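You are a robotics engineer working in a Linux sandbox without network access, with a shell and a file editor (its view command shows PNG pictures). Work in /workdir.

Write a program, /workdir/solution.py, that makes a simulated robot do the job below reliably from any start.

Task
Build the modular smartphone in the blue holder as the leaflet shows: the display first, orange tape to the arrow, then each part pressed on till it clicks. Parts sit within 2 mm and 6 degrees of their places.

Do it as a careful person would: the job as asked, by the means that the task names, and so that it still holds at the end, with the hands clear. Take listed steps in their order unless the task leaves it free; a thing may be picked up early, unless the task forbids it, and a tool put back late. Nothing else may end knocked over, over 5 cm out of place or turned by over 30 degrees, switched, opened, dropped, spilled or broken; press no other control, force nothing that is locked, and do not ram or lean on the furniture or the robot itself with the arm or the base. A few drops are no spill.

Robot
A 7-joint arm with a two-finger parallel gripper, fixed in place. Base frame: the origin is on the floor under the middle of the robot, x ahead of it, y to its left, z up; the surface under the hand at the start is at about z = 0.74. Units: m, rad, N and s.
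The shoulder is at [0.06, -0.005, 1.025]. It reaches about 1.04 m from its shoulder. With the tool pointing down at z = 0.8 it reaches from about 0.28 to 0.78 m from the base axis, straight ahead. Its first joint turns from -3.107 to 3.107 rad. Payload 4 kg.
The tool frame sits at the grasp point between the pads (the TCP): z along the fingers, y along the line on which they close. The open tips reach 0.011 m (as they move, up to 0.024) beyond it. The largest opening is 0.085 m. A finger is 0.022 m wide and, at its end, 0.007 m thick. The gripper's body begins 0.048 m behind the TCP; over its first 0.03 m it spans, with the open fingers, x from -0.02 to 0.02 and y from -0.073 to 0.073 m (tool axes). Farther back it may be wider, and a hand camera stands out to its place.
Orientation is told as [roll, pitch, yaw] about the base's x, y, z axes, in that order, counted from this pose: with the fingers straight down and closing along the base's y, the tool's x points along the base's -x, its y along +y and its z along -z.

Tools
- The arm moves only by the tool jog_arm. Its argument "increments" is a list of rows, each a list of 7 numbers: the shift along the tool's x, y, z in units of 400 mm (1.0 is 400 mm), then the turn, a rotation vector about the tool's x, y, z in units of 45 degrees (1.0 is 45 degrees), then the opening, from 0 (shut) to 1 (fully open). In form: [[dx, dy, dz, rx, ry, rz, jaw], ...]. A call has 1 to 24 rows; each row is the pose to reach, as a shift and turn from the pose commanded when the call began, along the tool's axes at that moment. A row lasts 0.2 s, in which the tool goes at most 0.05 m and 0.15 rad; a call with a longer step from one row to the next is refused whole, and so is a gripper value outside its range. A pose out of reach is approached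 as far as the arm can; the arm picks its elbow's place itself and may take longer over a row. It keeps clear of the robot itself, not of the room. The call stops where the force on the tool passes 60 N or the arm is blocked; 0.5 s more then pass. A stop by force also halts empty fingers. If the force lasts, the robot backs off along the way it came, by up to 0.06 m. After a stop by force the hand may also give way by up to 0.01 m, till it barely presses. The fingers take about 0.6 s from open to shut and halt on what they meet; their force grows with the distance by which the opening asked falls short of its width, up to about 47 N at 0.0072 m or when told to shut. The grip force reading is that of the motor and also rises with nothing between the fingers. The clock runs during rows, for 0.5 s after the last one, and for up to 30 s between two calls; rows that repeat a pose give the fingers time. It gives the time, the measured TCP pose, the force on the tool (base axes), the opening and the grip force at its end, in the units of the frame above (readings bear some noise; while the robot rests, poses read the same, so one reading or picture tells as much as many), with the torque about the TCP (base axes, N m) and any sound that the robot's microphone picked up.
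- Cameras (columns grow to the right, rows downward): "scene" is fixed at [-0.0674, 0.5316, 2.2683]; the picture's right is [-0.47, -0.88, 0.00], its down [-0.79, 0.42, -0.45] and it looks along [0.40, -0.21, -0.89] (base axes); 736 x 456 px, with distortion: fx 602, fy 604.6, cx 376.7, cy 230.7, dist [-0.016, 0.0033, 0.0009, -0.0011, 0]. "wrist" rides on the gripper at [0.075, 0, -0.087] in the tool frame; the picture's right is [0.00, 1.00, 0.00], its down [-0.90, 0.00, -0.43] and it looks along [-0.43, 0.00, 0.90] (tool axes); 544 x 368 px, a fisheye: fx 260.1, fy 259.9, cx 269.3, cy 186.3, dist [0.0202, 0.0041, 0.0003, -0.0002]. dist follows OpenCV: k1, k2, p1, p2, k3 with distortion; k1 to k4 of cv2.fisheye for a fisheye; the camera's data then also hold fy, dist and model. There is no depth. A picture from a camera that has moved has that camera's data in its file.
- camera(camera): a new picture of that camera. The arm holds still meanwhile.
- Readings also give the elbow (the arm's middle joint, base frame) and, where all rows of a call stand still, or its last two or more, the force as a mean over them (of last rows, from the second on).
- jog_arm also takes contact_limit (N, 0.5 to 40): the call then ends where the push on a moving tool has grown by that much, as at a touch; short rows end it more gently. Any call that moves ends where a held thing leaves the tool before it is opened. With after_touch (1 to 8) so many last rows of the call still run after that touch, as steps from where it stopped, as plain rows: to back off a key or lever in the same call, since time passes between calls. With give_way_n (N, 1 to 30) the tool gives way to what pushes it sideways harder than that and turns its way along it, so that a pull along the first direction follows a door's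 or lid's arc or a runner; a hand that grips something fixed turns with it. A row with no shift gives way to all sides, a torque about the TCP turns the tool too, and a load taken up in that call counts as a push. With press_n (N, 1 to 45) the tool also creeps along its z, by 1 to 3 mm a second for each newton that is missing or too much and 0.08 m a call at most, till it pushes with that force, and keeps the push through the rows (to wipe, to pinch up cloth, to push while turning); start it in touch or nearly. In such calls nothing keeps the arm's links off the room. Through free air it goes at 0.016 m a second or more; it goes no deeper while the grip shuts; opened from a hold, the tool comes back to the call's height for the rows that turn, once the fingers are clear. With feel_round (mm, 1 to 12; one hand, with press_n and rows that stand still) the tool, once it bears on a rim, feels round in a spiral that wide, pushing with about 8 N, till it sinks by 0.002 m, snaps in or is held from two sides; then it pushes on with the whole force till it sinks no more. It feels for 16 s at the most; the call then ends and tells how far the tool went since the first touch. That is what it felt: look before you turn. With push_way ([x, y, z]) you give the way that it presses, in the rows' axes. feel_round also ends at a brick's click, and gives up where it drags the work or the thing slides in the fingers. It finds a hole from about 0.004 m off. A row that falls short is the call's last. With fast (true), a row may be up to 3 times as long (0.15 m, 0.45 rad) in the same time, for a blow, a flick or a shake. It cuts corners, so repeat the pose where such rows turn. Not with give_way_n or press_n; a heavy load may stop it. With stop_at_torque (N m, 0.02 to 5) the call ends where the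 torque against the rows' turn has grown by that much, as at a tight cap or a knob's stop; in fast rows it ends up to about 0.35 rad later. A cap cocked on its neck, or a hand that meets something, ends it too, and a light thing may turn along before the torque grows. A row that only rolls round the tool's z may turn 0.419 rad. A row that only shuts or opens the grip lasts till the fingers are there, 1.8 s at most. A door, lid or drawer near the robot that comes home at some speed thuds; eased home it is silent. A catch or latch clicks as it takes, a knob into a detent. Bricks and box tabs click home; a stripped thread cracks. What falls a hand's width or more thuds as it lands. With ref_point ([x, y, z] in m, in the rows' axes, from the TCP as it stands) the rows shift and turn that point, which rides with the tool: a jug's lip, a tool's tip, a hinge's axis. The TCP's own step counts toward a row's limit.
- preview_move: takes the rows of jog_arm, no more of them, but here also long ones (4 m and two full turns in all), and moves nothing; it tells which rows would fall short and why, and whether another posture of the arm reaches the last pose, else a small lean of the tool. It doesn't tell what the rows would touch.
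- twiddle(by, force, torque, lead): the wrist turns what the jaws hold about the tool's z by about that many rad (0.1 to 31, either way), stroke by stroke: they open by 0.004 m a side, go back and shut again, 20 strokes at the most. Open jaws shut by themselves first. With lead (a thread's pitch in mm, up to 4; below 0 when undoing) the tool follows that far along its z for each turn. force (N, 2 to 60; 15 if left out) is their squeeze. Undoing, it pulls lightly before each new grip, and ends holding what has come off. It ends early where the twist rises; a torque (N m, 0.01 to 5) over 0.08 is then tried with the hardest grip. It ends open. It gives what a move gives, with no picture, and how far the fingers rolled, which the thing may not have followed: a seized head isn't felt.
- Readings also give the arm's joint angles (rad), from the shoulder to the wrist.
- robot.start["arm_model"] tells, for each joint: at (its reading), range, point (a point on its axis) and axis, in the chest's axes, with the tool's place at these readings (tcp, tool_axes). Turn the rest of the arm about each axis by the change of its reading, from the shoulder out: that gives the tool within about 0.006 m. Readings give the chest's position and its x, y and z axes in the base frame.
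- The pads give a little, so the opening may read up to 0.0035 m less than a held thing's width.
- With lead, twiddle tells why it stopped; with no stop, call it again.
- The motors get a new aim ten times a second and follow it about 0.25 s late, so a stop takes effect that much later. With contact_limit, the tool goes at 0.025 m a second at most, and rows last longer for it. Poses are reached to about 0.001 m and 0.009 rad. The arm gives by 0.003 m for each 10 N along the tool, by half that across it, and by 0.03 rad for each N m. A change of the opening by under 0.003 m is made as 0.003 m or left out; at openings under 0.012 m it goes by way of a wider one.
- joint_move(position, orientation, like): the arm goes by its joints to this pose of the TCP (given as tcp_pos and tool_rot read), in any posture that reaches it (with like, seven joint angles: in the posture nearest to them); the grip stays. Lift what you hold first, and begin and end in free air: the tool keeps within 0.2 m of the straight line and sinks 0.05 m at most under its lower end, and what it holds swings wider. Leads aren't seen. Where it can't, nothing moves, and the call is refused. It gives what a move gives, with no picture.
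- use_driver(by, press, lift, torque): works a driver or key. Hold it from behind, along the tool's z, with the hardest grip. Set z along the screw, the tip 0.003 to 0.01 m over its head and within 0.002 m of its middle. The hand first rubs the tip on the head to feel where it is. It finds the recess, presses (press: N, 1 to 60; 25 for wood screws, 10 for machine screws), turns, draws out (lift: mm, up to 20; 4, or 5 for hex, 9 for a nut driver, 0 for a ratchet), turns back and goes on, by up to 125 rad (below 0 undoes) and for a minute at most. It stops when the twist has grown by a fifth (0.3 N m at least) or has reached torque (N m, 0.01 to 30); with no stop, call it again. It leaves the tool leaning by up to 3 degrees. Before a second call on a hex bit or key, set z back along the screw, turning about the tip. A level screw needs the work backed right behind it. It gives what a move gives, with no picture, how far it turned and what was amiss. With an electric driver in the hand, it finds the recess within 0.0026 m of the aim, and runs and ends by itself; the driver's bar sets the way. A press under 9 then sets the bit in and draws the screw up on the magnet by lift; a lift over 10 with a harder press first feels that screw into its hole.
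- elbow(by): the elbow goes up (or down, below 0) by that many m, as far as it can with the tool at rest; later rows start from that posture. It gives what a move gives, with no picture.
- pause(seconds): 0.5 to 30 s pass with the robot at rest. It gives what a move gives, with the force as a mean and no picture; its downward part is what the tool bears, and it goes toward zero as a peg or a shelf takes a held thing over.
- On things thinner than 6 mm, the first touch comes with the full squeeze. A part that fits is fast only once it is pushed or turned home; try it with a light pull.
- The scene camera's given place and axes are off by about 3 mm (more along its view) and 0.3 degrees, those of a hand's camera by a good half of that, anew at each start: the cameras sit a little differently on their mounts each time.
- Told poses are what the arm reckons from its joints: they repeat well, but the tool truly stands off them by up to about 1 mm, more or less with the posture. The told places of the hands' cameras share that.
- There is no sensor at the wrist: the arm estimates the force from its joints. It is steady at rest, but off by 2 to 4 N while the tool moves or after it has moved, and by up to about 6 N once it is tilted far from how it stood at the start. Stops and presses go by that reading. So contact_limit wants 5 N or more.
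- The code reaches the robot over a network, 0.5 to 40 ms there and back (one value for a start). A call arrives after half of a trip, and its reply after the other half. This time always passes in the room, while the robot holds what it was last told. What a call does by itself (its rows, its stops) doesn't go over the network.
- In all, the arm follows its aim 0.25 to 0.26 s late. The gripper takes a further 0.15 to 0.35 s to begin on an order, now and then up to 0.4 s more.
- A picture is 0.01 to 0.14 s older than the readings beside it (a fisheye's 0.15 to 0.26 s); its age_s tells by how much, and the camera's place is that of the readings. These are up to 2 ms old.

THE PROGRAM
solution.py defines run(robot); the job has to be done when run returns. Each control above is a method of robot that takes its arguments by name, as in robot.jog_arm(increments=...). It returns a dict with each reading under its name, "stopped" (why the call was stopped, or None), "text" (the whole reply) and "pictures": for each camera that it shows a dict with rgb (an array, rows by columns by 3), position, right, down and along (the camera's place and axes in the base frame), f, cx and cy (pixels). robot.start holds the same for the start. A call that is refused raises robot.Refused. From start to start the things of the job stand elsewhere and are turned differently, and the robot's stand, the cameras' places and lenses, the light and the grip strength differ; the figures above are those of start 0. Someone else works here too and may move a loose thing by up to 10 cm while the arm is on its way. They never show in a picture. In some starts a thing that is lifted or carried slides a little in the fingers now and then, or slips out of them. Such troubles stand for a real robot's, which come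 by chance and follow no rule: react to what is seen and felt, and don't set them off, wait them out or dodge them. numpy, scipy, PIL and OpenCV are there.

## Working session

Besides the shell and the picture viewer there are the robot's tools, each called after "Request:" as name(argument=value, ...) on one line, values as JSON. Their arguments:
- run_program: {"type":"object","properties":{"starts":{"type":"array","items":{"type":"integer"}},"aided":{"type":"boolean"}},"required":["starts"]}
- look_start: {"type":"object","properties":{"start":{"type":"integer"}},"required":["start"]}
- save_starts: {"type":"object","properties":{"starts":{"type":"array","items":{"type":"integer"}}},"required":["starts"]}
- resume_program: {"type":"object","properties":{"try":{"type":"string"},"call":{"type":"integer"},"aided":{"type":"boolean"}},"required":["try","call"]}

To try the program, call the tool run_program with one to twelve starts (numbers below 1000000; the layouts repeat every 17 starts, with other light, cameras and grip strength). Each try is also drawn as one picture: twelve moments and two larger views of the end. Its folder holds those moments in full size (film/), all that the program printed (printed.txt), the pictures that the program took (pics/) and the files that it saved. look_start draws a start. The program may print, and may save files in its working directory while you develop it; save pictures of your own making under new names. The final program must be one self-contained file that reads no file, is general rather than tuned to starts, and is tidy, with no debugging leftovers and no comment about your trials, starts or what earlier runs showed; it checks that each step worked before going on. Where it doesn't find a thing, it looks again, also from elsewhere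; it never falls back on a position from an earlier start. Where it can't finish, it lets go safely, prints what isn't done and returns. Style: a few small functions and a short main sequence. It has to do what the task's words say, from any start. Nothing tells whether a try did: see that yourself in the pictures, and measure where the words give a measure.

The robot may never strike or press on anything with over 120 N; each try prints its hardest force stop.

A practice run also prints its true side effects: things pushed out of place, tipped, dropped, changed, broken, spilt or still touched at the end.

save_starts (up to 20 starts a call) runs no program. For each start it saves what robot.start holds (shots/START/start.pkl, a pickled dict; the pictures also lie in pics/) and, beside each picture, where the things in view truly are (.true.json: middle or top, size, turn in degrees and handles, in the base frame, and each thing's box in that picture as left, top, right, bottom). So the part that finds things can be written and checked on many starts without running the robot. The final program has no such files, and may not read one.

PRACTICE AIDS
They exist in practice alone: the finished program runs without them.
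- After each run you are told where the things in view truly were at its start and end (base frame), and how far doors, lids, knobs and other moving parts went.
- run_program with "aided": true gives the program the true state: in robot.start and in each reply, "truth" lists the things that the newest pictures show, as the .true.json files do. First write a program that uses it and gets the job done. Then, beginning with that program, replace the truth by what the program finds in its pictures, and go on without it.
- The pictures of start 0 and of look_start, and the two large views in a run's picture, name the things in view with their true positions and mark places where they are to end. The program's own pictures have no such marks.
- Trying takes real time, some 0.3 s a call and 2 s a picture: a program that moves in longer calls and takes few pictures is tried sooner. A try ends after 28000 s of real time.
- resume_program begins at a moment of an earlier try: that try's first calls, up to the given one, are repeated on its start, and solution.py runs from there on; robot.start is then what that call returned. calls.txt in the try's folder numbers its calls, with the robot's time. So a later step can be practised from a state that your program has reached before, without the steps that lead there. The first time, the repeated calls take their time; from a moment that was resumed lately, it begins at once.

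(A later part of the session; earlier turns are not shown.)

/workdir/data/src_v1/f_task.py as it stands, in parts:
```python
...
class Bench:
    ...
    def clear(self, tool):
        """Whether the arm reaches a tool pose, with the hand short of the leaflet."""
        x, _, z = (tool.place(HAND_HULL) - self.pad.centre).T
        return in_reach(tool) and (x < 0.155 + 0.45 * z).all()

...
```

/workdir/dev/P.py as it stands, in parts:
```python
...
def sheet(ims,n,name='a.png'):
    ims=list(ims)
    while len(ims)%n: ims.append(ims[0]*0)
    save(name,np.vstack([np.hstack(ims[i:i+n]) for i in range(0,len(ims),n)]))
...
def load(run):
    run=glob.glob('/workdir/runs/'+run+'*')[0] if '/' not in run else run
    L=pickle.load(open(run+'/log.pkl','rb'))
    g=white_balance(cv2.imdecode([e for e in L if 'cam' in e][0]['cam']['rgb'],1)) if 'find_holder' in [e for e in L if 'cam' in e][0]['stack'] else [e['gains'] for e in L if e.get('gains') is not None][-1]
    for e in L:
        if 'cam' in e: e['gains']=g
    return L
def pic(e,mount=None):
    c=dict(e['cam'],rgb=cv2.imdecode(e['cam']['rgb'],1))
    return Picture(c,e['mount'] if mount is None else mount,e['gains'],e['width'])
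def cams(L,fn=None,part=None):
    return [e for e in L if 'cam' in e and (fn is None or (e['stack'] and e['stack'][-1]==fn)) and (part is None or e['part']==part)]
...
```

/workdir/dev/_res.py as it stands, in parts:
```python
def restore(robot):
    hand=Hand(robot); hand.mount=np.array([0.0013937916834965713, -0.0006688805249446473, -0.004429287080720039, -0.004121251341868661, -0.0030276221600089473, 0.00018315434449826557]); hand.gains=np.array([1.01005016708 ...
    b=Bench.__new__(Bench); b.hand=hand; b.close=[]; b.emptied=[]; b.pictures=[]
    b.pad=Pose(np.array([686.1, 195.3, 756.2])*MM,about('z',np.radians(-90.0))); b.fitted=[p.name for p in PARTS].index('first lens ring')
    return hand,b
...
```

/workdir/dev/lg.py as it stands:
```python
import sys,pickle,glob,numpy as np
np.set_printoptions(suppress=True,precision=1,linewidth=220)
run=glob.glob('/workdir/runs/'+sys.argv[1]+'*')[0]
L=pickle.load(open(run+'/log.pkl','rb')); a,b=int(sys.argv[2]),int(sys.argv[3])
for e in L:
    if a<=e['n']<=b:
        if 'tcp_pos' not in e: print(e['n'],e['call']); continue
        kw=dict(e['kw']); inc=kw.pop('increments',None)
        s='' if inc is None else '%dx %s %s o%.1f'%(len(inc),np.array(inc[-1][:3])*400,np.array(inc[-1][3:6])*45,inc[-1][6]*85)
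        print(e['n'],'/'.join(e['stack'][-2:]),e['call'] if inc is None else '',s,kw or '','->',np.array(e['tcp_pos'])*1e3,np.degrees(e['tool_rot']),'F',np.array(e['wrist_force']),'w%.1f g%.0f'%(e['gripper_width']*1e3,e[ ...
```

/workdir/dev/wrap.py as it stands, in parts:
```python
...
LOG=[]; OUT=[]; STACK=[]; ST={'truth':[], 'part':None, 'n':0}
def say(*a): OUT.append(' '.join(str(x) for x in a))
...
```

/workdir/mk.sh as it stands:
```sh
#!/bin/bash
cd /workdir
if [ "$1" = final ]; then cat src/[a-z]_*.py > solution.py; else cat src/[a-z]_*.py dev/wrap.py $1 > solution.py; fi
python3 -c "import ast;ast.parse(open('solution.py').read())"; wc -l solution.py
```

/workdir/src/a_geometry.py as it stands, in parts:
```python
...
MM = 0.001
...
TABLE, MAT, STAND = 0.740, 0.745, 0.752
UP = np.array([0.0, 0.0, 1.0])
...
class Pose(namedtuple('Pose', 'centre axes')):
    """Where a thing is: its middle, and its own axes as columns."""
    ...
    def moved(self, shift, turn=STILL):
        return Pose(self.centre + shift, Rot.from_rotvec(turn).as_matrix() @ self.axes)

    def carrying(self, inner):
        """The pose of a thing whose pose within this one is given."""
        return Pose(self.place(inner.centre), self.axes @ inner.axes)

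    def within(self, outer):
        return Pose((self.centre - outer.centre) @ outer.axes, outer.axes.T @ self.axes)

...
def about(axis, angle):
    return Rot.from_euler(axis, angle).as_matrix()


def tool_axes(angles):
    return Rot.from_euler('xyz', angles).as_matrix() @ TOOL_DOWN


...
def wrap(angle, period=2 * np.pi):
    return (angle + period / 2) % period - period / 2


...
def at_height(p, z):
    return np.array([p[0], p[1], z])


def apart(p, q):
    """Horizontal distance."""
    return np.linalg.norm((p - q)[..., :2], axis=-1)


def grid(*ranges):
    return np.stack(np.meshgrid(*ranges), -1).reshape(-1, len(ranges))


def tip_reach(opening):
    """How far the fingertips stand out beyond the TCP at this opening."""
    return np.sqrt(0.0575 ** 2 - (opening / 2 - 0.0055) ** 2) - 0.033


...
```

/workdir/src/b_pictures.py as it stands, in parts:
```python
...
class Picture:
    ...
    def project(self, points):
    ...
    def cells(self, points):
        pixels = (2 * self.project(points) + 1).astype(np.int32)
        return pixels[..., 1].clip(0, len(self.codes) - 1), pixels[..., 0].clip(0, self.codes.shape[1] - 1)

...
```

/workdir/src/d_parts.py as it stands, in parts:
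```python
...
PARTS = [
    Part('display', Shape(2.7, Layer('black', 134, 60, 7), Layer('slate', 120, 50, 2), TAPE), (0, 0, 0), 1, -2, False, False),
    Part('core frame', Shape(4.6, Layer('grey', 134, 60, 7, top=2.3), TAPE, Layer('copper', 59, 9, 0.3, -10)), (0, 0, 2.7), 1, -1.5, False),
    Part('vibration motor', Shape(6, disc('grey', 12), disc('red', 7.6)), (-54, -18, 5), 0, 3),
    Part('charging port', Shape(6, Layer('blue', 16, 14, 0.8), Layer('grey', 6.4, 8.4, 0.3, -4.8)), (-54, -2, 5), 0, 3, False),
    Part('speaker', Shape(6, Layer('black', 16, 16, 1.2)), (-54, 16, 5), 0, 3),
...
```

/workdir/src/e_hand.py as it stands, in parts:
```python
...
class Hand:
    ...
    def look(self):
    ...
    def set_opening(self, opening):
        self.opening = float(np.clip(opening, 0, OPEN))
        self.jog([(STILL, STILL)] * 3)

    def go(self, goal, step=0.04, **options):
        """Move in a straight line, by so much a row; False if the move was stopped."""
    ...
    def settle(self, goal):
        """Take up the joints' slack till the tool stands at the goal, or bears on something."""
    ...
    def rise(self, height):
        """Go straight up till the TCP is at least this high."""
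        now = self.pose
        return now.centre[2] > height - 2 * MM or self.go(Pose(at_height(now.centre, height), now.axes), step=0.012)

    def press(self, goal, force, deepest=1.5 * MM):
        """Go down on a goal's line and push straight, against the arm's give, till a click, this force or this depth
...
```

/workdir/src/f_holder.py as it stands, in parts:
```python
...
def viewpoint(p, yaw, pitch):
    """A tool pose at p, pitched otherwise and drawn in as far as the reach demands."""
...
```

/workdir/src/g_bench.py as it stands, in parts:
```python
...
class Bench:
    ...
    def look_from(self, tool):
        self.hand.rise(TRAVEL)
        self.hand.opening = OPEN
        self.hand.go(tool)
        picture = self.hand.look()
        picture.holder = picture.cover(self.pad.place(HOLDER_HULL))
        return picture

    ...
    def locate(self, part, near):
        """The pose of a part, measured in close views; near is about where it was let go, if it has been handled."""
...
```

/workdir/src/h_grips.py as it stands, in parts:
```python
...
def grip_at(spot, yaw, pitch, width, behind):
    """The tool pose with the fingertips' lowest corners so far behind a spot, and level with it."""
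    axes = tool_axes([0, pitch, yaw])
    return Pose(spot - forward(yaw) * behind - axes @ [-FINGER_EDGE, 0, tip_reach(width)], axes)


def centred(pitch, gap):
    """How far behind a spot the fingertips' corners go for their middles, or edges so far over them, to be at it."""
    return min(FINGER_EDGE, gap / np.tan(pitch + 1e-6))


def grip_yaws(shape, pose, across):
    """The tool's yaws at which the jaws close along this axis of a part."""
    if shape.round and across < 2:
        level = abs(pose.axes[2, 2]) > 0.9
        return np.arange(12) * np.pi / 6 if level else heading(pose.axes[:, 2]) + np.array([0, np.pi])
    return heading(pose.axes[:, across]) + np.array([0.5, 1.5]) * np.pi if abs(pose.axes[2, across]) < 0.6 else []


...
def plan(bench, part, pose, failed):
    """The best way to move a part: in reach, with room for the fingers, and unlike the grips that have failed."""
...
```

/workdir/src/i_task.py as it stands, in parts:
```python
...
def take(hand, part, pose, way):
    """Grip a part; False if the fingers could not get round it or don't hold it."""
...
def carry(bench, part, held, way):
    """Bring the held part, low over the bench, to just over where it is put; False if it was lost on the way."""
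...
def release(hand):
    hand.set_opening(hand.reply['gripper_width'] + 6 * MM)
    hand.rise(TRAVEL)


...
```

```bash
cd /workdir && cat $(ls -d runs/* | tail -1)/trace.txt | cut -c1-520
```

```text
   rival_mark 0.00
  inspect #3 at [674. -45. 748.] -> 0.66 [674.  -44.7 747.8] y-169.8 t0 
  plan [674, -45, 771]@[0, 210] -> [703, 140, 799]@[0, 180] w14 
  take True e [-0.4 -0.   0. ] w 13.5 F 43
  carry True w 13.5 F 43
0 -3 from [-2.8 -0.2  4.1] F[-0.1 -1.   2.4] to [-2.5 -0.2  1.3] [-0.8, -1.1, 10.3] 0
0 -2.2 from [-2.5 -0.1  3.9] F[-1.   0.2  1.6] to [-2.6  0.4  1.5] [-3.0, 0.0, 10.5] 0
0 -1.5 from [-1.2 -0.1  4.2] F[-1.4 -0.8 -0.1] to [-1.2  0.1  1.4] [-0.8, 0.2, 10.1] 0
0 -0.8 from [-0.4  0.1  3.9] F[-1.3  0.7  0.4] to [-0.6 -0.2  1.3] [-1.7, 0.5, 7.3] 0
0 0 from [ 0.1 -0.1  4.1] F[-0.2  0.5  1.5] to [ 0.3 -0.1  1.4] [-0.2, 0.1, 8.0] 0
0 0.8 from [ 0.7 -0.4  4.3] F[0.3 0.9 0.7] to [0.7 0.1 1.4] [-1.6, 0.2, 7.3] 0
0 1.5 from [ 1.8 -0.3  4.1] F[-1.6  0.6  0. ] to [1.1 0.1 1.4] [-4.7, 0.3, 7.0] 0
0 2.2 from [2.1 0.1 4. ] F[0.1 0.4 1.2] to [ 1.1 -0.1  1.4] [-3.9, 0.4, 8.0] 0
0 3 from [ 2.6 -0.3  4.4] F[-1.2  2.1  2. ] to [ 2.9 -0.4  1.5] [-0.8, 1.0, 9.2] 0
1 -3 from [ 0.3 -3.2  4. ] F[-0.8  1.3  1.2] to [ 0.3 -3.   1.6] [2.1, 0.9, 8.5] 0
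1 -2.2 from [ 0.  -2.5  4.2] F[-0.8 -1.   0.9] to [ 0.1 -2.3  1.6] [-0.3, -0.9, 7.2] 0
1 -1.5 from [-0.5 -0.5  3.1] F[-0.6  0.7  1.6] to [ 0.1 -1.   1.3] [-3.2, 1.3, 9.1] 0
1 -0.8 from [-0.2 -0.7  3.9] F[-0.9  0.2  1.5] to [ 0.1 -0.7  1.4] [-2.3, 2.5, 9.7] 0
1 0 from [0.1 0.7 4.4] F[-0.4 -0.8  2.2] to [ 0.1 -0.4  1.4] [-2.0, -0.3, 10.4] 0
1 0.8 from [-0.3  1.   3.8] F[-0.2  0.1  1.3] to [-0.1  0.7  1.4] [0.5, -1.6, 8.5] 0
1 1.5 from [0.2 1.2 4.2] F[-1.1 -1.3  1.6] to [-0.1  1.3  1.4] [-1.6, -1.9, 8.2] 0
1 2.2 from [0.  2.1 4.1] F[-1.4 -1.1  1.4] to [0.  1.5 1.4] [0.6, -2.7, 8.0] 0
1 3 from [0.1 4.7 3.7] F[-1.2 -1.2  1.3] to [0.2 3.  1.5] [-1.0, -0.8, 9.5] 0
  press F5 -> 1.5 | [0.3 0.5 1.8]1 [0.1 0.1 1.6]3 [0.1 0.1 1.5]6 [0. -0.  1.5]8 [-0.1 0.1 1.7]2
slide 0 1 [0.3 -0.  1.6] F[-2. -0.3 4.8] [0.5 -0.  1.5] F[-2.5 -0.3 5.1] [0.8 0.1 1.5] F[-3.4 -1.  5.6] [1.2 0.2 1.4] F[-4.8 -0.5 6. ] [1.2 0.1 1.4] F[-4.6 -0.6 5.9] [1.4 0.1 1.5] F[-5.2 -0.7 6. ]
slide 0 -1 [1.4 0.1 1.5] F[-5.2 -0.7 6. ] [1.1 0.1 1.3] F[-3.2 -0.3 5.5] [1. 0.1 1.3] F[-3.4 -0.5 5.6] [1. 0.1 1.3] F[-3. -0.5 5.6] [0.8 0.1 1.3] F[-2.3 -1.  5.4] [0.6 0.1 1.5] F[-1.1 -0.3 4.9] [0.6 0.1 1.5] F[-1.1 -0.3 4.9] [0.2 -0.  1.5] F[-0.2 -0.8 4.7] [-0.3 -0.  1.7] F[0.4 -0.8 4.4] [-0.8 -0.2 1.6] F[1.6 0.1 4.7] [-0.8 -0.3 1.6] F[1.5 0.1 4.8] [-1.3 -0.3 1.6] F[3. 0.4 4. ]
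slide 0 1 [-1.3 -0.2 1.6] F[2.5 -0.1 4.3] [-1.3 -0.2 1.6] F[2.5 -0.1 4.3] [-0.8 -0.1 1.6] F[0.3 -0.6 5.1] [-0.7 -0.1 1.6] F[-0.3 -0.8 5.3] [-0.6 -0.1 1.6] F[-0.3 -0.8 5.4] [-0.4 -0.4 1.5] F[-1. -0.6 5.8]
slide 1 1 [0. -0.3 1.5] F[-1.4 -1.2 5.4] [0.1 -0.3 1.4] F[-1.2 -1.2 5.4] [0.1 -0.  1.6] F[-0.8 -1.8 5.3] [0.1 -0.  1.6] F[-0.8 -1.9 5.2] [0.2 0.2 1.6] F[-1.1 -3.2 5.6] [0.3 0.6 1.5] F[-0.6 -2.7 5.2]
slide 1 -1 [0.3 0.7 1.5] F[-0.6 -2.6 5.2] [0.4 0.7 1.5] F[-0.7 -1.9 5.1] [0.3 0.6 1.6] F[0.3 -1.3 4.7] [0.3 0.6 1.6] F[-0.5 -0.7 4.9] [0.3 0.6 1.6] F[-0.5 -0.6 5. ] [0.1 0.4 1.6] F[0.5 -0.1 4.5] [0.1 -0.  1.6] F[-0.1 0.3 4.6] [0.1 -0.1 1.6] F[-0.1 0.5 4.7] [0.1 -0.2 1.6] F[-0.1 0.4 4.7] [0.1 -0.6 1.5] F[0. 1.8 4.5] [0. -0.8 1.5] F[0.2 2. 4.4] [0. -0.8 1.5] F[0.1 2.1 4.4]
slide 1 1 [0. -0.8 1.5] F[0.1 2. 4.4] [0. -0.9 1.5] F[0.1 2.1 4.3] [0. -0.8 1.5] F[-0.1 0.9 4.5] [0. -0.8 1.5] F[-0.1 1.  4.5] [0.1 -0.5 1.5] F[-0.4 -0.2 4.7] [0.1 -0.5 1.5] F[-0.3 -0.2 4.7]
```

```bash
cd /workdir && cat > dev/t34.py <<'EOF'
exec(open('/workdir/dev/P.py').read())
def top(p,c,yaw,hx=0.012,hy=0.020,k=9000):
    X,Y=np.meshgrid(np.arange(-hx,hx,1/k),np.arange(-hy,hy,1/k)); P=np.stack([X,-Y,0*X],-1)@about('z',yaw).T+c
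    return np.clip(cv2.remap(np.float32(p.data['rgb']),np.float32(p.project(P)),None,cv2.INTER_LANCZOS4),0,255).astype(np.uint8)
ims=[]; B=PARTS[16].shape
for r in ('021_start29','022_start29','019_start29'):
    L=load(r)
    for e in cams(L):
        t=[t for t in e['truth'] if t['name']=='camera bezel']
        if not t or not e['stack'] or e['stack'][-1]!='inspect': continue
        p=pic(e); c=np.array(t[0]['centre'])
        if np.linalg.norm(p.eye-c)>0.2 or c[2]<0.77 or not p.clear[p.cells(c[None])][0]: continue
        im=top(p,np.array([.695,.140,.775]),-np.pi/2)
        if np.median(im[150:210,90:130])<225: ims.append(im)
print(len(ims))
sheet([np.clip((np.float32(i)-np.median(i[170:190,90:130]))*3+170,0,255) for i in ims[:6]]+ims[:6],6)
EOF
python3 dev/t34.py
```

```text
9
```

View /workdir/view/a.png

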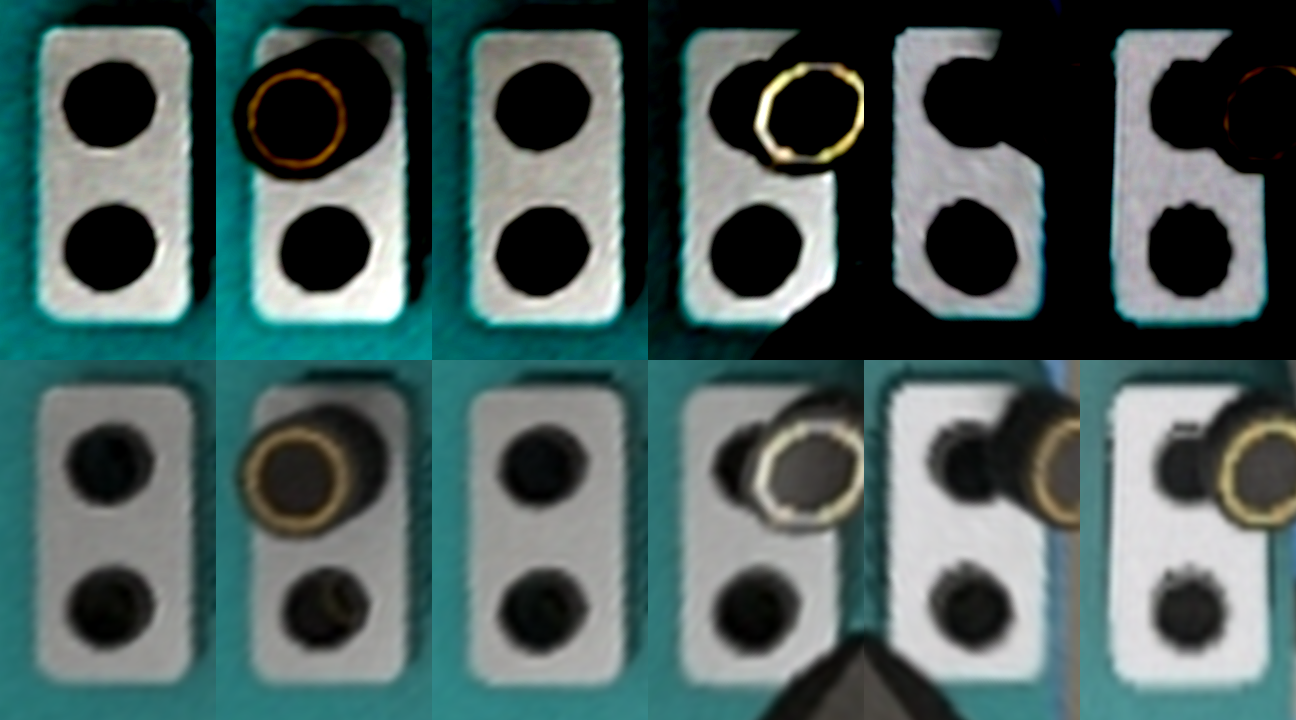

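```bash
cd /workdir && cat > dev/e7.py <<'EOF'
def _run(robot):
    hand,b=restore(robot)
    b.pictures=[b.look_from(viewpoint(at_height(b.pad.centre+[-0.2,0,0],0.87),np.pi,0.3))]
    part=PARTS[17]._replace(tips=0.5)
    pose=b.locate(part,np.array([.674,-.0446,.748]))
    way=plan(b,part,pose,[]); take(hand,part,pose,way); carry(b,part,pose.within(way.take),way)
    for d in grid([-0.2,-0.7,0.3,-1.2],[0.3,-0.2,0.8],[0])*MM:
        put=way.put.moved(d)
        hand.go(put.moved(UP*0.005)); hand.settle(put.moved(UP*0.004))
        hand.press(put,40,deepest=MM); OUT.pop()
        e=[e for e in LOG if 'tcp_pos' in e][-3]
        say(d*1e3,'to',(np.array(e['tcp_pos'])+np.mean(hand.offsets,0)-way.put.centre)*1e3,e['wrist_force'],hand.clicks)
        if hand.clicks: break
        hand.rise(put.centre[2]+0.006)
    release(hand)
EOF
python3 dev/mkres.py 019_start29 1104 dev/e7.py && ./mk.sh dev/_res.py
python3 - <<'EOF'
import pickle,numpy as np
for s in (18,23,29,31):
    L=pickle.load(open(f'/workdir/runs/019_start{s}/log.pkl','rb')); seen=[]
    for e in L:
        for t in e.get('truth') or []:
            if t['name']=='vibration motor' and (t['centre'][2],t['yaw']) not in seen: seen.append((t['centre'][2],t['yaw']))
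    print(s,seen)
EOF
```

```text
1154 solution.py
18 [(0.755, -82.0), (0.755, -81.0), (0.778, -81.0), (0.777, -51.0), (0.772, -51.0), (0.773, -51.0), (0.771, -51.0), (0.768, -51.0), (0.767, -51.0), (0.766, -51.0), (0.765, -51.0), (0.764, -51.0), (0.764, -52.0)]
23 [(0.755, -89.0), (0.756, -89.0), (0.777, -89.0), (0.778, -120.0), (0.772, -120.0), (0.771, -120.0), (0.768, -120.0), (0.767, -120.0), (0.766, -120.0), (0.765, -120.0), (0.764, -120.0)]
29 [(0.755, -101.0), (0.755, -78.0), (0.755, -76.0), (0.751, -11.0), (0.786, -12.0), (0.787, -86.0), (0.755, -85.0), (0.754, -85.0), (0.753, -85.0), (0.75, -85.0), (0.749, -85.0), (0.748, -85.0), (0.746, -85.0), (0.743, -85.0), (0.743, -84.0), (0.776, -84.0), (0.776, -115.0), (0.772, -115.0), (0.771, -115.0), (0.77, -115.0), (0.767, -115.0), (0.766, -115.0), (0.765, -115.0), (0.764, -115.0)]
31 [(0.755, -108.0), (0.777, -108.0), (0.776, -78.0), (0.771, -78.0), (0.77, -78.0), (0.768, -78.0), (0.766, -78.0), (0.765, -78.0), (0.764, -78.0), (0.764, -79.0)]
```

Request:
resume_program(try="019_start29", call=1104, aided=true)

```text
start 29: the program ran to its end; ended at 1557 s after 260 calls; force stops 0; side effects: none; picture: runs/027_start29/film.png
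truly, at the start (base frame, m): display module middle [0.556, 0.438, 0.753], turned -87.0 degrees; core frame middle [0.651, 0.443, 0.754], turned -87.0 degrees; speaker module middle [0.552, 0.079, 0.755], turned -101.0 degrees; charging port module middle [0.542, 0.028, 0.755], turned -101.0 degrees; vibration motor middle [0.532, -0.023, 0.755], turned -101.0 degrees; module bracket middle [0.694, -0.108, 0.754], turned -101.0 degrees; logic board middle [0.561, 0.324, 0.753], turned -87.0 degrees; processor shield middle [0.522, -0.074, 0.754], turned -101.0 degrees; sim holder middle [0.596, 0.017, 0.754], turned -101.0 degrees; wide camera middle [0.586, -0.034, 0.754], turned -101.0 degrees; zoom camera middle [0.576, -0.085, 0.754], turned -101.0 degrees; earpiece module middle [0.66, 0.058, 0.754], turned -101.0 degrees; slim battery middle [0.656, 0.329, 0.755], turned -87.0 degrees; charging coil middle [0.751, 0.333, 0.754], turned -87.0 degrees; teal back shell middle [0.746, 0.447, 0.755], turned -87.0 degrees; camera bezel middle [0.709, -0.031, 0.754], turned -101.0 degrees
truly, at the end (base frame, m): display module middle [0.685, 0.195, 0.757], turned -90.0 degrees; core frame middle [0.685, 0.195, 0.761], turned -90.0 degrees; teal back shell middle [0.685, 0.195, 0.766], turned -90.0 degrees; camera bezel middle [0.694, 0.14, 0.773], turned -90.0 degrees; lens ring middle [0.702, 0.14, 0.777], turned -169.0 degrees; lens ring middle [0.803, 0.156, 0.742], turned 177.0 degrees; module parts board middle [0.629, -0.016, 0.748], turned -101.0 degrees; phone leaflet middle [0.939, 0.195, 0.873], turned -90.0 degrees; housing parts board middle [0.653, 0.403, 0.749], turned -87.0 degrees; spares board middle [0.66, -0.275, 0.749], turned -90.0 degrees
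calls 260 clicks 0 last None real 368 cpu 2
```

```bash
cd /workdir && cat $(ls -d runs/* | tail -1)/trace.txt | cut -c1-520
```

```text
   rival_mark 0.00
  inspect #3 at [674. -45. 748.] -> 0.65 [674.  -44.7 747.8] y177.2 t0 err [1.  0.3 0.8] y-45.8 (tilt 0)
  plan [674, -45, 771]@[0, 210] -> [703, 140, 799]@[0, 180] w14 
  take True e [0.2 0.5 0.4] w 13.5 F 43
  carry True w 13.5 F 42
[-0.2  0.3  0. ] to [-0.2  0.3  1.1] [0.6, -0.7, 38.2] 0
[-0.7  0.3  0. ] to [-0.2  0.3  1.2] [-0.7, -1.2, 40.0] 0
[0.3 0.3 0. ] to [0.9 0.5 0.9] [-0.7, 0.0, 39.6] 0
[-1.2  0.3  0. ] to [-0.6  0.2  0.9] [-1.1, -1.5, 37.9] 0
[-0.2 -0.2  0. ] to [ 0.  -0.2  0.9] [-1.0, -0.6, 40.4] 0
[-0.7 -0.2  0. ] to [-0.4 -0.1  1. ] [-0.3, -1.7, 40.4] 0
[ 0.3 -0.2  0. ] to [0.9 0.1 0.7] [-1.4, -1.1, 37.8] 0
[-1.2 -0.2  0. ] to [-0.9 -0.1  0.9] [2.1, 1.7, 39.4] 0
[-0.2  0.8  0. ] to [0.  0.7 0.8] [0.1, -1.5, 38.1] 0
[-0.7  0.8  0. ] to [-0.6  0.4  0.8] [-1.8, -3.1, 42.2] 0
[0.3 0.8 0. ] to [0.4 1.1 0.9] [-1.2, -2.2, 40.8] 0
[-1.2  0.8  0. ] to [-0.9  0.6  0.8] [2.0, -1.0, 40.5] 0
```

```bash
cd /workdir && cat > dev/e8.py <<'EOF'
def _run(robot):
    hand,b=restore(robot)
    b.pictures=[b.look_from(viewpoint(at_height(b.pad.centre+[-0.2,0,0],0.87),np.pi,0.3))]
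    part=PARTS[17]._replace(tips=0.5)
    pose=b.locate(part,np.array([.674,-.0446,.748]))
    way=plan(b,part,pose,[]); take(hand,part,pose,way); carry(b,part,pose.within(way.take),way)
    for k in range(3,22,2):
        put=way.put.moved(np.array([-0.5,0.2,0])*MM,-UP*np.radians(k))
        hand.go(put.moved(UP*0.005)); hand.settle(put.moved(UP*0.004))
        hand.press(put,40,deepest=MM); OUT.pop()
        e=[e for e in LOG if 'tcp_pos' in e][-3]
        hand.look()
        say(k,'to',(np.array(e['tcp_pos'])+np.mean(hand.offsets,0)-way.put.centre)*1e3,e['wrist_force'],hand.clicks,[(t['centre'],t['yaw']) for t in ST['truth'] if t['name']=='lens ring'][0])
        if hand.clicks: break
        hand.rise(put.centre[2]+0.006)
    release(hand)
EOF
python3 dev/mkres.py 019_start29 1104 dev/e8.py && ./mk.sh dev/_res.py
```

```text
1155 solution.py
```

Request:
resume_program(try="019_start29", call=1104, aided=true)

```text
start 29: the program ran to its end; ended at 1432 s after 126 calls; force stops 0; side effects: none; picture: runs/028_start29/film.png
truly, at the start (base frame, m): display module middle [0.556, 0.438, 0.753], turned -87.0 degrees; core frame middle [0.651, 0.443, 0.754], turned -87.0 degrees; speaker module middle [0.552, 0.079, 0.755], turned -101.0 degrees; charging port module middle [0.542, 0.028, 0.755], turned -101.0 degrees; vibration motor middle [0.532, -0.023, 0.755], turned -101.0 degrees; module bracket middle [0.694, -0.108, 0.754], turned -101.0 degrees; logic board middle [0.561, 0.324, 0.753], turned -87.0 degrees; processor shield middle [0.522, -0.074, 0.754], turned -101.0 degrees; sim holder middle [0.596, 0.017, 0.754], turned -101.0 degrees; wide camera middle [0.586, -0.034, 0.754], turned -101.0 degrees; zoom camera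 middle [0.576, -0.085, 0.754], turned -101.0 degrees; earpiece module middle [0.66, 0.058, 0.754], turned -101.0 degrees; slim battery middle [0.656, 0.329, 0.755], turned -87.0 degrees; charging coil middle [0.751, 0.333, 0.754], turned -87.0 degrees; teal back shell middle [0.746, 0.447, 0.755], turned -87.0 degrees; camera bezel middle [0.709, -0.031, 0.754], turned -101.0 degrees
truly, at the end (base frame, m): display module middle [0.685, 0.195, 0.757], turned -90.0 degrees; core frame middle [0.685, 0.195, 0.761], turned -90.0 degrees; teal back shell middle [0.685, 0.195, 0.766], turned -90.0 degrees; camera bezel middle [0.694, 0.14, 0.773], turned -90.0 degrees; lens ring middle [0.702, 0.14, 0.776], turned -176.0 degrees; lens ring middle [0.803, 0.156, 0.742], turned 177.0 degrees; module parts board middle [0.629, -0.016, 0.748], turned -101.0 degrees; phone leaflet middle [0.939, 0.195, 0.873], turned -90.0 degrees; housing parts board middle [0.653, 0.403, 0.749], turned -87.0 degrees; spares board middle [0.66, -0.275, 0.749], turned -90.0 degrees
calls 126 clicks 1 last None real 147 cpu 2
```

```bash
cd /workdir && cat $(ls -d runs/* | tail -1)/trace.txt | cut -c1-520
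```

```text
   rival_mark 0.00
  inspect #3 at [674. -45. 748.] -> 0.65 [673.9 -44.7 747.8] y70.8 t0 err [0.9 0.3 0.8] y27.8 (tilt 0)
  plan [674, -45, 771]@[0, 210] -> [703, 140, 799]@[0, 180] w14 
  take True e [-0.   0.3 -0.3] w 13.5 F 43
  carry True w 13.5 F 43
3 to [-0.3  0.7  1. ] [-1.1, 0.9, 41.9] 0 ([0.702, 0.139, 0.777], -170.0)
5 to [-0.3  0.5  0.9] [-2.9, 0.4, 41.4] 0 ([0.702, 0.14, 0.777], -172.0)
7 to [-0.4  0.4  0.9] [-1.3, -1.1, 41.3] 0 ([0.701, 0.14, 0.777], -174.0)
     #121 press t=1428  snap [702.1 139.9 798.9] [0.2, 0.2, 32.5]
9 to [ 0.2 -0.1  0.9] [0.3, -0.5, 29.0] 1 ([0.702, 0.14, 0.776], -176.0)
```

```bash
cd /workdir && cat > dev/e9.py <<'EOF'
def _run(robot):
    hand,b=restore(robot)
    c=np.array([.803,.156,.742]); c=np.array([.673,-.045,.747])
    def where():
        hand.look(); T=[t for t in ST['truth'] if t['name']=='lens ring']
        t=min(T,key=lambda t:apart(np.array(t['centre']),c)); return np.array(t['centre']),t['tilt']
    W=13.6*MM
    hand.opening=W+8*MM
    hand.go(Pose(at_height(c,0.812),tool_axes([0,0,np.pi])))
    for style,h in [(s,h) for h in (1,1.6,2.2,2.8) for s in 'abc']:
        c,tilt=where()
        if tilt>5: say('tilted'); break
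        g=grip_at(at_height(c+[1*MM,0.4*MM,0],MAT),np.pi,0,W,0)
        hand.set_opening(W+(8 if style!='c' else 4)*MM)
        hand.go(g.moved(UP*0.008),step=0.012); hand.settle(g.moved(UP*0.006))
        z0=hand.press(g,5,deepest=3*MM); OUT.pop()
        g=g.moved(UP*(z0+h*MM)); hand.go(g); hand.settle(g); z1=(hand.pose.centre[2]-g.centre[2])*1e3+h
        if style=='a': hand.set_opening(W-8*MM)
        else:
            hand.set_opening(W-1*MM); w1=(hand.reply['gripper_width']*1e3,hand.reply['grasp_force'])
            hand.set_opening(W-4.5*MM)
        say(style,'ground %.1f h %.1f -> %.1f'%(z0*1e3,z1,(hand.pose.centre[2]-g.centre[2])*1e3+h),'w %.1f F %.0f'%(hand.reply['gripper_width']*1e3,hand.reply['grasp_force']),'' if style=='a' else w1,c)
        hand.set_opening(W+8*MM); hand.rise(0.80)
EOF
python3 dev/mkres.py 019_start29 1104 dev/e9.py && ./mk.sh dev/_res.py
```

```text
1162 solution.py
```

Request:
resume_program(try="019_start29", call=1104, aided=true)

```text
start 29: the program ran to its end; ended at 1577 s after 283 calls; force stops 0; side effects: none; picture: runs/029_start29/film.png
truly, at the start (base frame, m): display module middle [0.556, 0.438, 0.753], turned -87.0 degrees; core frame middle [0.651, 0.443, 0.754], turned -87.0 degrees; speaker module middle [0.552, 0.079, 0.755], turned -101.0 degrees; charging port module middle [0.542, 0.028, 0.755], turned -101.0 degrees; vibration motor middle [0.532, -0.023, 0.755], turned -101.0 degrees; module bracket middle [0.694, -0.108, 0.754], turned -101.0 degrees; logic board middle [0.561, 0.324, 0.753], turned -87.0 degrees; processor shield middle [0.522, -0.074, 0.754], turned -101.0 degrees; sim holder middle [0.596, 0.017, 0.754], turned -101.0 degrees; wide camera middle [0.586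, -0.034, 0.754], turned -101.0 degrees; zoom camera middle [0.576, -0.085, 0.754], turned -101.0 degrees; earpiece module middle [0.66, 0.058, 0.754], turned -101.0 degrees; slim battery middle [0.656, 0.329, 0.755], turned -87.0 degrees; charging coil middle [0.751, 0.333, 0.754], turned -87.0 degrees; teal back shell middle [0.746, 0.447, 0.755], turned -87.0 degrees; camera bezel middle [0.709, -0.031, 0.754], turned -101.0 degrees
truly, at the end (base frame, m): display module middle [0.685, 0.195, 0.757], turned -90.0 degrees; core frame middle [0.685, 0.195, 0.761], turned -90.0 degrees; teal back shell middle [0.685, 0.195, 0.766], turned -90.0 degrees; camera bezel middle [0.694, 0.14, 0.773], turned -90.0 degrees; lens ring middle [0.681, -0.044, 0.747], turned -137.0 degrees; lens ring middle [0.803, 0.156, 0.742], turned 177.0 degrees; module parts board middle [0.638, -0.02, 0.748], turned -101.0 degrees; spares board middle [0.66, -0.275, 0.749], turned -90.0 degrees; cracked display middle [0.56, -0.335, 0.754], turned -90.0 degrees; phone leaflet middle [0.939, 0.195, 0.873], turned -90.0 degrees; yellow front cover middle [0.685, -0.46, 0.768], turned -90.0 degrees; display retainer middle [0.685, -0.46, 0.765], turned -90.0 degrees; new display middle [0.705, -0.46, 0.764], turned -90.0 degrees; handset body middle [0.685, -0.46, 0.762], turned -90.0 degrees; keypad middle [0.657, -0.46, 0.771], turned -90.0 degrees; knurled case screw middle [0.746, -0.46, 0.774], turned -90.0 degrees
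calls 283 clicks 0 last None real 149 cpu 1
```

```bash
cd /workdir && cat $(ls -d runs/* | tail -1)/trace.txt | cut -c1-520
```

```text
a ground -0.3 h 1.0 -> 1.1 w 13.5 F 41  [ 0.7 -0.   0.7]
b ground -0.3 h 1.1 -> 1.5 w 13.5 F 22 (13.5, 4.5) [ 0.7 -0.   0.7]
c ground 6.3 h 0.8 -> 0.7 w 9.6 F 1 (12.9, 0.9) [ 0.7 -0.   0.7]
a ground -0.4 h 1.4 -> 1.4 w 13.5 F 41  [ 0.7 -0.   0.7]
b ground -0.3 h 1.4 -> 1.6 w 13.5 F 23 (13.5, 4.6) [ 0.7 -0.   0.7]
c ground 6.7 h 1.8 -> 1.9 w 9.3 F 0 (12.3, 0.1) [ 0.7 -0.   0.7]
a ground -0.3 h 2.0 -> 2.0 w 13.5 F 42  [ 0.7 -0.   0.7]
b ground -0.1 h 2.0 -> 2.0 w 13.5 F 23 (13.5, 4.7) [ 0.7 -0.   0.7]
c ground -0.2 h 1.9 -> 4.5 w 8.1 F 0 (13.2, 2.4) [ 0.7 -0.   0.7]
a ground -0.3 h 2.8 -> 4.6 w 6.0 F 0  [ 0.7 -0.   0.7]
b ground -0.3 h 2.5 -> 4.6 w 8.7 F 1 (13.5, 1.5) [ 0.7 -0.   0.7]
c ground -0.1 h 2.4 -> 4.3 w 8.1 F 0 (12.9, 0.7) [ 0.7 -0.   0.7]
```

```bash
cd /workdir && sed -n '/== logic/,$p' runs/019_start18/trace.txt | grep -v "rival\|press F\|#[0-9]* install" | cut -c1-140 | head -60; python3 dev/lg.py 029_start29 58 64 | cut -c1-150; grep "== logic" runs/019_start31/trace.txt; sed -n '/== vibr/,/== charging port/p' runs/019_start29/trace.txt | cut -c1-150
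```

```text
== logic board #338 t=418
   inspect #338 at [470. 269. 752.] -> 0.58 [468.6 268.3 750.7] y-89.1 t180 err [-1.4  0.3 -2.3] y-0.1 (tilt 0)
   plan [468, 297, 770]@[57, 91] -> [451, 157, 784]@[-47, 335] w52 ASIDE
   take True e [ 0.1 -0.2  0.1] w 52.1 F 23
   carry True w 52.1 F 24
   inspect #384 at [475. 146. 760.] -> 0.72 [456.3 152.7 739.7] y-25.6 t180 
   plan [430, 165, 759]@[57, 154] -> [451, 157, 784]@[-47, 335] w52 ASIDE
   take True e [ 0.2 -0.1  0.9] w 52.1 F 23
   carry False w 52.1 F 23
   inspect #419 at [431. 150. 752.] -> 0.16 [491.8 127.5 756.2] y-149.0 t180 err [-4.2  9.5 12.2] y41.0 (tilt 174)
   inspect #428 at [496. 119. 742.] -> 0.77 [495.8 119.2 741.8] y169.6 t172 err [-0.2  1.2 -2.2] y-0.4 (tilt 174)
   plan [489, 84, 759]@[57, 260] -> [452, 156, 797]@[-47, 335] w41 ASIDE
   take True e [-0.5 -0.1  2.2] w 40.9 F 21
   carry True w 40.9 F 21
   inspect #462 at [475. 146. 766.] -> 0.60 [455.8 152.  740.2] y-110.2 t0 err [-1.2  0.  -0.8] y-0.2 (tilt 0)
   plan [456, 152, 760]@[0, 250] -> [585, 103, 781]@[0, 270] w52 
   take False e [1.2 0.1 3.8] w 48.5 F 1
   inspect #482 at [456. 152. 740.] -> 0.72 [457.5 152.  740.2] y-111.0 t0 err [-0.5  0.  -0.8] y-0.0 (tilt 0)
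   plan [458, 152, 760]@[0, 249] -> [585, 103, 781]@[0, 270] w52 
   take False e [1.2 0.1 3.6] w 48.5 F 1
   inspect #511 at [458. 152. 740.] -> 0.74 [458.8 152.1 740.1] y-111.6 t0 err [-1.2  0.1 -0.9] y-0.6 (tilt 0)
   plan [459, 152, 762]@[0, 158] -> [475, 146, 763]@[0, 245] w41 ASIDE
   take True e [ 0.3 -0.2  1.6] w 39.6 F 14
   carry True w 39.6 F 13
   inspect #554 at [475. 146. 742.] -> 0.73 [474.5 145.9 740.2] y-24.9 t0 err [-0.5  0.9 -0.8] y0.1 (tilt 0)
   plan [474, 146, 760]@[0, 335] -> [585, 103, 781]@[0, 270] w52 
   take True e [ 0.6 -0.1  2.6] w 49.5 F 17
   carry False w 38.3 F 0
   inspect #583 at [474. 147. 752.] -> 0.73 [474.6 145.7 740.3] y-25.0 t0 err [-1.4  0.7 -0.7] y0.0 (tilt 0)
   plan [475, 146, 760]@[0, 335] -> [585, 103, 781]@[0, 270] w52 
   take False e [1.4 0.4 4.7] w 45.9 F 0
   inspect #607 at [475. 146. 740.] -> 0.73 [475.  146.4 740. ] y-25.5 t0 err [-1.   0.4 -1. ] y-0.5 (tilt 0)
   plan [475, 146, 759]@[0, 335] -> [585, 103, 781]@[0, 270] w52 
   take True e [1.  1.4 3.2] w 49.5 F 18
   carry False w 49.2 F 0
   inspect #629 at [475. 147. 752.] -> 0.74 [476.1 147.3 740.1] y-25.8 t0 err [-0.9  0.3 -0.9] y0.2 (tilt 0)
   plan [476, 147, 760]@[0, 334] -> [585, 103, 781]@[0, 270] w52 
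   take True e [0.5 0.6 1.8] w 50.5 F 13
   carry False w 46.9 F 0
   inspect #656 at [476. 148. 752.] -> 0.72 [477.1 149.8 740.1] y-26.3 t0 err [-0.9  0.8 -0.9] y-0.3 (tilt 0)
   plan [477, 150, 760]@[0, 334] -> [585, 103, 781]@[0, 270] w52 
   take True e [0.3 0.8 2.8] w 50.2 F 16
   carry False w 46.9 F 0
   inspect #677 at [477. 150. 752.] -> 0.75 [477.6 150.5 740.3] y-26.4 t0 err [-0.4  0.5 -0.7] y-0.4 (tilt 0)
   plan [478, 150, 760]@[0, 334] -> [585, 103, 781]@[0, 270] w52 
   take False e [ 0.2 -0.8  4.2] w 46.5 F 1
   inspect #694 at [478. 150. 740.] -> 0.71 [478.5 151.  740.2] y-26.7 t0 err [-0.5  1.  -0.8] y0.3 (tilt 0)
   plan [478, 151, 760]@[0, 333] -> [585, 103, 781]@[0, 270] w52 
   take False e [0.5 0.7 4.6] w 46.9 F 0
   inspect #717 at [478. 151. 740.] -> 0.75 [478.5 151.2 740. ] y-27.0 t0 err [-0.5  0.2 -1. ] y-0.0 (tilt 0)
   plan [479, 151, 760]@[0, 333] -> [585, 103, 781]@[0, 270] w52 
   take True e [0.6 0.1 2.8] w 50.2 F 16
   carry False w 46.9 F 0
58 press  2x [ 1.3  0.2 -4.6] [-0.   0.2 -0. ] o17.6  -> [686.5 -44.3 776.1] [  -0.1    0.1 -179.7] F [-0.8 -0.2  8.5] w17.7 g0  
59   2x [-0.3  0.5 -0.6] [-0.1 -0.1  0.3] o17.6  -> [686.5 -45.  776.5] [  0.2   0.  179.7] F [-0.9 -0.1  8.9] w17.7 g0  
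60   3x [0. 0. 0.] [0. 0. 0.] o12.6  -> [686.5 -43.5 776.4] [  0.    0.2 179.8] F [-1.2  0.9  8.8] w12.9 g1  
61   3x [0. 0. 0.] [0. 0. 0.] o9.1  -> [686.8 -43.4 776.4] [  0.1   0.2 179.8] F [-1.3  1.4  8.2] w9.6 g1  
62   3x [0. 0. 0.] [0. 0. 0.] o21.6  -> [686.6 -43.4 776.4] [  0.    0.2 179.7] F [-1.   0.7  1.3] w21.3 g0  
63   3x [  0.1   0.  -23.6] [ 0. -0.  0.] o21.6  -> [685.7 -44.1 795.8] [  0.4  -0.3 179.7] F [-0.9  0.   0.7] w21.3 g0  
64   2x [ 0.9 -0.7 -4.2] [ 0.4  0.5 -0.1] o21.6  -> [686.7 -43.4 800.3] [ -0.2   0.3 179.7] F [ 0.  -1.4  0.9] w21.3 g0  
== logic board #348 t=421
== vibration motor #192 t=231
   inspect #192 at [533. -23. 755.] -> 0.79 [533.4 -22.9 755.4] y-178.7 t0 err [1.4 0.1 0.4] y-77.7 (tilt 0)
   plan [533, -23, 780]@[0, 150] -> [668, 249, 789]@[0, 180] w12 
     #215 install/take t=257 stopped in row 3: the held thing left the tool; the commanded pose is now the measured one  [533.5 -23.5 782.7] [-1.0, 0.
   take False e [ 1.  -0.3  2.8] w 3.3 F 0
   inspect #217 at [533. -23. 755.] -> 0.81 [533.6 -22.7 755.7] y40.0 t0 err [1.6 0.3 0.7] y-39.0 (tilt 0)
   plan [534, -23, 780]@[0, 180] -> [668, 249, 789]@[0, 180] w12 
   take False e [ 0.5 -0.1  2.1] w 3.6 F 0
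    rival_mark 0.24
   inspect #242 at [534. -23. 756.] -> 0.69 [534.9 -12.7 750.9] y32.4 t90 err [ 0.9  0.3 -0.1] y43.4 (tilt 90)
   plan [536, -6, 770]@[0, 257] -> [571, 184, 763]@[57, 246] w12 ASIDE
   take True e [ 0.1 -0.1 -0.2] w 12.0 F 42
   carry True w 12.0 F 42
   press F4 -> -0.6 | [0.5 -0.1 5.7]2 [-0.4 0.6 3.2]2 [0.1 -0.2 2.2]2 [0.2 -0.  1. ]2 [0.4 -0.2 -0.6]3 [0.3 -0.3 -0.6]3
   inspect #279 at [576. 195. 746.] -> 0.85 [574.7 191.5 743.9] y-3.4 t0 err [1.7 0.5 0.9] y81.6 (tilt 0)
   plan [575, 192, 768]@[0, 210] -> [668, 249, 789]@[0, 180] w12 
   take True e [ 0.  -0.3  0.6] w 11.7 F 34
   carry True w 11.7 F 34
    press F5 -> 1.9 | [-0.  0.2 3.8]3 [0.3 -0.3 2.1]2 [0.4 -0.2 2. ]4 [-0. -0.1 2. ]6 [-0. -0.1 1.9]8 [-0.3 -0.2 2.4]2
     #314 install/put_in/press t=368  snap [667.4 248.9 790. ] [-0.8, 0.3, 10.7]
    press F42 -> 0.8 | [0.8 0.1 1.9]5 [1. -0.2 1.7]11 [0.3 -0.2 0.8]10 [0.3 -0.1 0.9]3
== charging port #317 t=372
```

```bash
cd /workdir && cat > dev/e10.py <<'EOF'
def _run(robot):
    hand,b=restore(robot)
    part=PARTS[6]
    b.pictures=[b.look_from(viewpoint(at_height(b.pad.centre+[-0.2,0,0],0.87),np.pi,0.3))]
    t=[t for t in ST['truth'] if t['name']=='logic board'][0]
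    pose=b.locate(part,np.array(t['centre']))
    way=plan(b,part,pose,[]); take(hand,part,pose,way)
    place=at_height(b.pad.centre+[-0.12,0,0],TABLE+2.8*MM)
    put=Pose(place,about('z',-np.pi/2)).carrying(way.take.within(pose))
    way=way._replace(put=put); carry(b,part,pose.within(way.take),way); hand.press(put,4,deepest=0); release(hand)
    for pitch,h in [(0,0),(0,-0.8),(15,0),(30,0),(45,0),(30,0.7),(15,0.7),(0,0.4)]:
        pose=b.locate(part,place); place=pose.centre; W=52*MM; pitch=np.radians(pitch)
        yaw=min(grip_yaws(part.shape,pose,1),key=lambda y:abs(wrap(y-1.5*np.pi)))
        g=grip_at(at_height(pose.centre,TABLE),yaw,pitch,W,centred(pitch,0.3*MM))
        hand.opening=W+8*MM
        hand.go(Pose(at_height(g.centre,0.812),g.axes)); hand.go(g.moved(UP*0.009),step=0.012); hand.settle(g.moved(UP*0.006))
        ext=(tip_reach(W)-tip_reach(W+8*MM))*np.cos(pitch)
        z0=hand.press(g,5,deepest=5*MM)+ext; OUT.pop()
        g=g.moved(UP*(z0+h*MM)); hand.go(g); hand.settle(g); z1=(hand.pose.centre[2]-g.centre[2])*1e3+h; f0=hand.push
        hand.set_opening(W-5*MM)
        s='p%.0f ground %.1f h %.1f -> %.1f push %.0f w %.1f F %.0f'%(np.degrees(pitch),z0*1e3,z1,(hand.pose.centre[2]-g.centre[2])*1e3+h,hand.push-f0,hand.reply['gripper_width']*1e3,hand.reply['grasp_force'])
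        hand.go(g.moved(UP*0.012),0.004); hand.go(g.moved(np.array([0,0.05,0.012])),0.02); hand.go(g.moved(UP*0.012),0.02); hand.look()
        say(s,'| w %.1f F %.0f'%(hand.reply['gripper_width']*1e3,hand.reply['grasp_force']),[(t['centre'],t['tilt']) for t in ST['truth'] if t['name']=='logic board'])
        hand.press(g.moved(UP*2*MM),5,deepest=0); OUT.pop(); release(hand)
EOF
python3 dev/mkres.py 019_start31 348 dev/e10.py && ./mk.sh dev/_res.py
```

```text
1163 solution.py
```

Request:
resume_program(try="019_start31", call=348, aided=true)

```text
start 31: the program ran to its end; ended at 848 s after 407 calls; force stops 1, the hardest at 60 N; side effects: none; picture: runs/030_start31/film.png
truly, at the start (base frame, m): display module middle [0.515, 0.447, 0.753], turned -90.0 degrees; core frame middle [0.61, 0.447, 0.754], turned -90.0 degrees; speaker module middle [0.539, 0.092, 0.755], turned -108.0 degrees; charging port module middle [0.523, 0.042, 0.755], turned -108.0 degrees; vibration motor middle [0.507, -0.007, 0.755], turned -108.0 degrees; module bracket middle [0.657, -0.111, 0.754], turned -108.0 degrees; logic board middle [0.515, 0.333, 0.753], turned -90.0 degrees; processor shield middle [0.491, -0.057, 0.754], turned -108.0 degrees; radio shield middle [0.592, 0.074, 0.754], turned -108.0 degrees; sim holder middle [0.575, 0.025, 0.754], turned -108.0 degrees; wide camera middle [0.559, -0.024, 0.754], turned -108.0 degrees; zoom camera middle [0.543, -0.074, 0.754], turned -108.0 degrees; earpiece module middle [0.644, 0.057, 0.754], turned -108.0 degrees; slim battery middle [0.61, 0.333, 0.755], turned -90.0 degrees; charging coil middle [0.705, 0.333, 0.754], turned -90.0 degrees; teal back shell middle [0.705, 0.447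, 0.755], turned -90.0 degrees
truly, at the end (base frame, m): display module middle [0.635, 0.195, 0.757], turned -90.0 degrees; core frame middle [0.635, 0.195, 0.761], turned -90.0 degrees; module bracket middle [0.635, 0.249, 0.766], turned -90.0 degrees; logic board middle [0.516, 0.198, 0.741], turned -90.0 degrees; sim holder middle [0.575, 0.025, 0.754], turned -108.0 degrees; slim battery middle [0.61, 0.333, 0.755], turned -90.0 degrees; charging coil middle [0.705, 0.333, 0.754], turned -90.0 degrees; teal back shell middle [0.705, 0.447, 0.755], turned -90.0 degrees; camera bezel middle [0.681, -0.037, 0.754], turned -108.0 degrees; module parts board middle [0.605, -0.012, 0.748], turned -108.0 degrees; housing parts board middle [0.61, 0.407, 0.749], turned -90.0 degrees; phone leaflet middle [0.883, 0.175, 0.873], turned -89.0 degrees; direction pad middle [0.53, 0.595, 0.753], turned -90.0 degrees; pink game button middle [0.585, 0.595, 0.753], turned -90.0 degrees; teal thumb cap middle [0.64, 0.595, 0.751], turned -90.0 degrees
calls 407 clicks 0 last None real 246 cpu 12
```

```bash
cd /workdir && cat $(ls -d runs/* | tail -1)/trace.txt | grep -v rival | cut -c1-220
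```

```text
  inspect #3 at [515. 333. 753.] -> 0.67 [515.4 333.4 753.7] y-90.2 t0 err [0.4 0.4 0.7] y-0.2 (tilt 0)
  plan [515, 333, 772]@[0, 270] -> [636, 153, 780]@[0, 270] w52 
  take True e [-0.7 -0.3  0.4] w 51.2 F 16
  carry True w 51.2 F 16
  press F4 -> -0.0 | [0.6 -0.2 2. ]-1 [0.3 0.3 0.7]-1 [-0.1 0.3 0.1]0 [-0.2 0.2 0.1]1 [-0.1 0.2 -0. ]3 [-0.  0.1 0.1]2
  inspect #47 at [516. 196. 743.] -> 0.74 [516.2 196.  741.3] y-90.1 t0 err [0.2 1.  0.3] y-0.1 (tilt 0)
     #81  t=504 stopped in row 4: the held thing left the tool; the commanded pose is now the measured one  [515.6 195.3 770.6] [1.6, -0.4, -1.6]
p0 ground -0.1 h 0.4 -> 1.8 push 3 w 50.0 F 16 | w 46.0 F 0 [([0.517, 0.196, 0.741], 0)]
  inspect #97 at [516. 196. 741.] -> 0.75 [517.3 196.1 741.2] y-90.2 t0 err [0.3 0.1 0.2] y-0.2 (tilt 0)
     #133  t=557 stopped in row 4: the held thing left the tool; the commanded pose is now the measured one  [516.6 195.  769.2] [0.3, -1.9, -1.2]
p0 ground -0.2 h -1.1 -> 1.6 push 5 w 50.0 F 18 | w 46.0 F 0 [([0.519, 0.194, 0.741], 0)]
  inspect #149 at [517. 196. 741.] -> 0.74 [520.4 194.  741.4] y-90.4 t0 err [0.4 0.  0.4] y-0.4 (tilt 0)
p15 ground -0.2 h 0.8 -> 1.0 push 3 w 51.2 F 21 | w 51.2 F 21 [([0.52, 0.193, 0.753], 1)]
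  inspect #201 at [520. 194. 741.] -> 0.74 [520.5 194.4 741.5] y-90.3 t0 err [0.5 0.4 0.5] y-0.3 (tilt 0)
p30 ground 0.1 h 0.0 -> 0.3 push -0 w 52.0 F 28 | w 52.0 F 28 [([0.52, 0.194, 0.753], 0)]
  inspect #242 at [520. 194. 742.] -> 0.70 [520.2 194.8 741.2] y-90.6 t0 err [0.2 0.8 0.2] y-0.6 (tilt 0)
p45 ground 0.1 h 0.2 -> 0.4 push 4 w 52.0 F 27 | w 52.0 F 27 [([0.52, 0.195, 0.753], 0)]
  inspect #279 at [520. 195. 741.] -> 0.72 [519.9 195.5 741.3] y-90.6 t0 err [0.9 0.5 0.3] y-0.6 (tilt 0)
     #306  t=742 stopped in row 3: the held thing left the tool; the commanded pose is now the measured one  [519.8 193.5 766. ] [-2.1, -0.4, 0.5]
p30 ground 0.0 h 0.8 -> 2.6 push 1 w 45.6 F 1 | w 45.6 F 0 [([0.515, 0.197, 0.741], 0)]
  inspect #321 at [520. 195. 741.] -> 0.71 [515.3 196.9 741.3] y-89.9 t0 err [0.3 0.9 0.3] y0.1 (tilt 0)
p15 ground -0.2 h 0.9 -> 1.1 push 0 w 51.6 F 22 | w 51.6 F 21 [([0.514, 0.196, 0.753], 0)]
  inspect #360 at [515. 197. 741.] -> 0.71 [515.1 196.9 741.3] y-90.3 t0 err [0.1 0.9 0.3] y-0.3 (tilt 0)
     #391  t=833 stopped in row 2: the force on the tool passed its limit at 60 N (the readings are from after the stop); the commanded pose is now the measured one  [514.9 196.9 764. ] [0.7, -0.5, 1.8]
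p0 ground -0.2 h 0.4 -> 2.1 push 6 w 49.6 F 16 | w 46.0 F 0 [([0.517, 0.197, 0.741], 0)]
```

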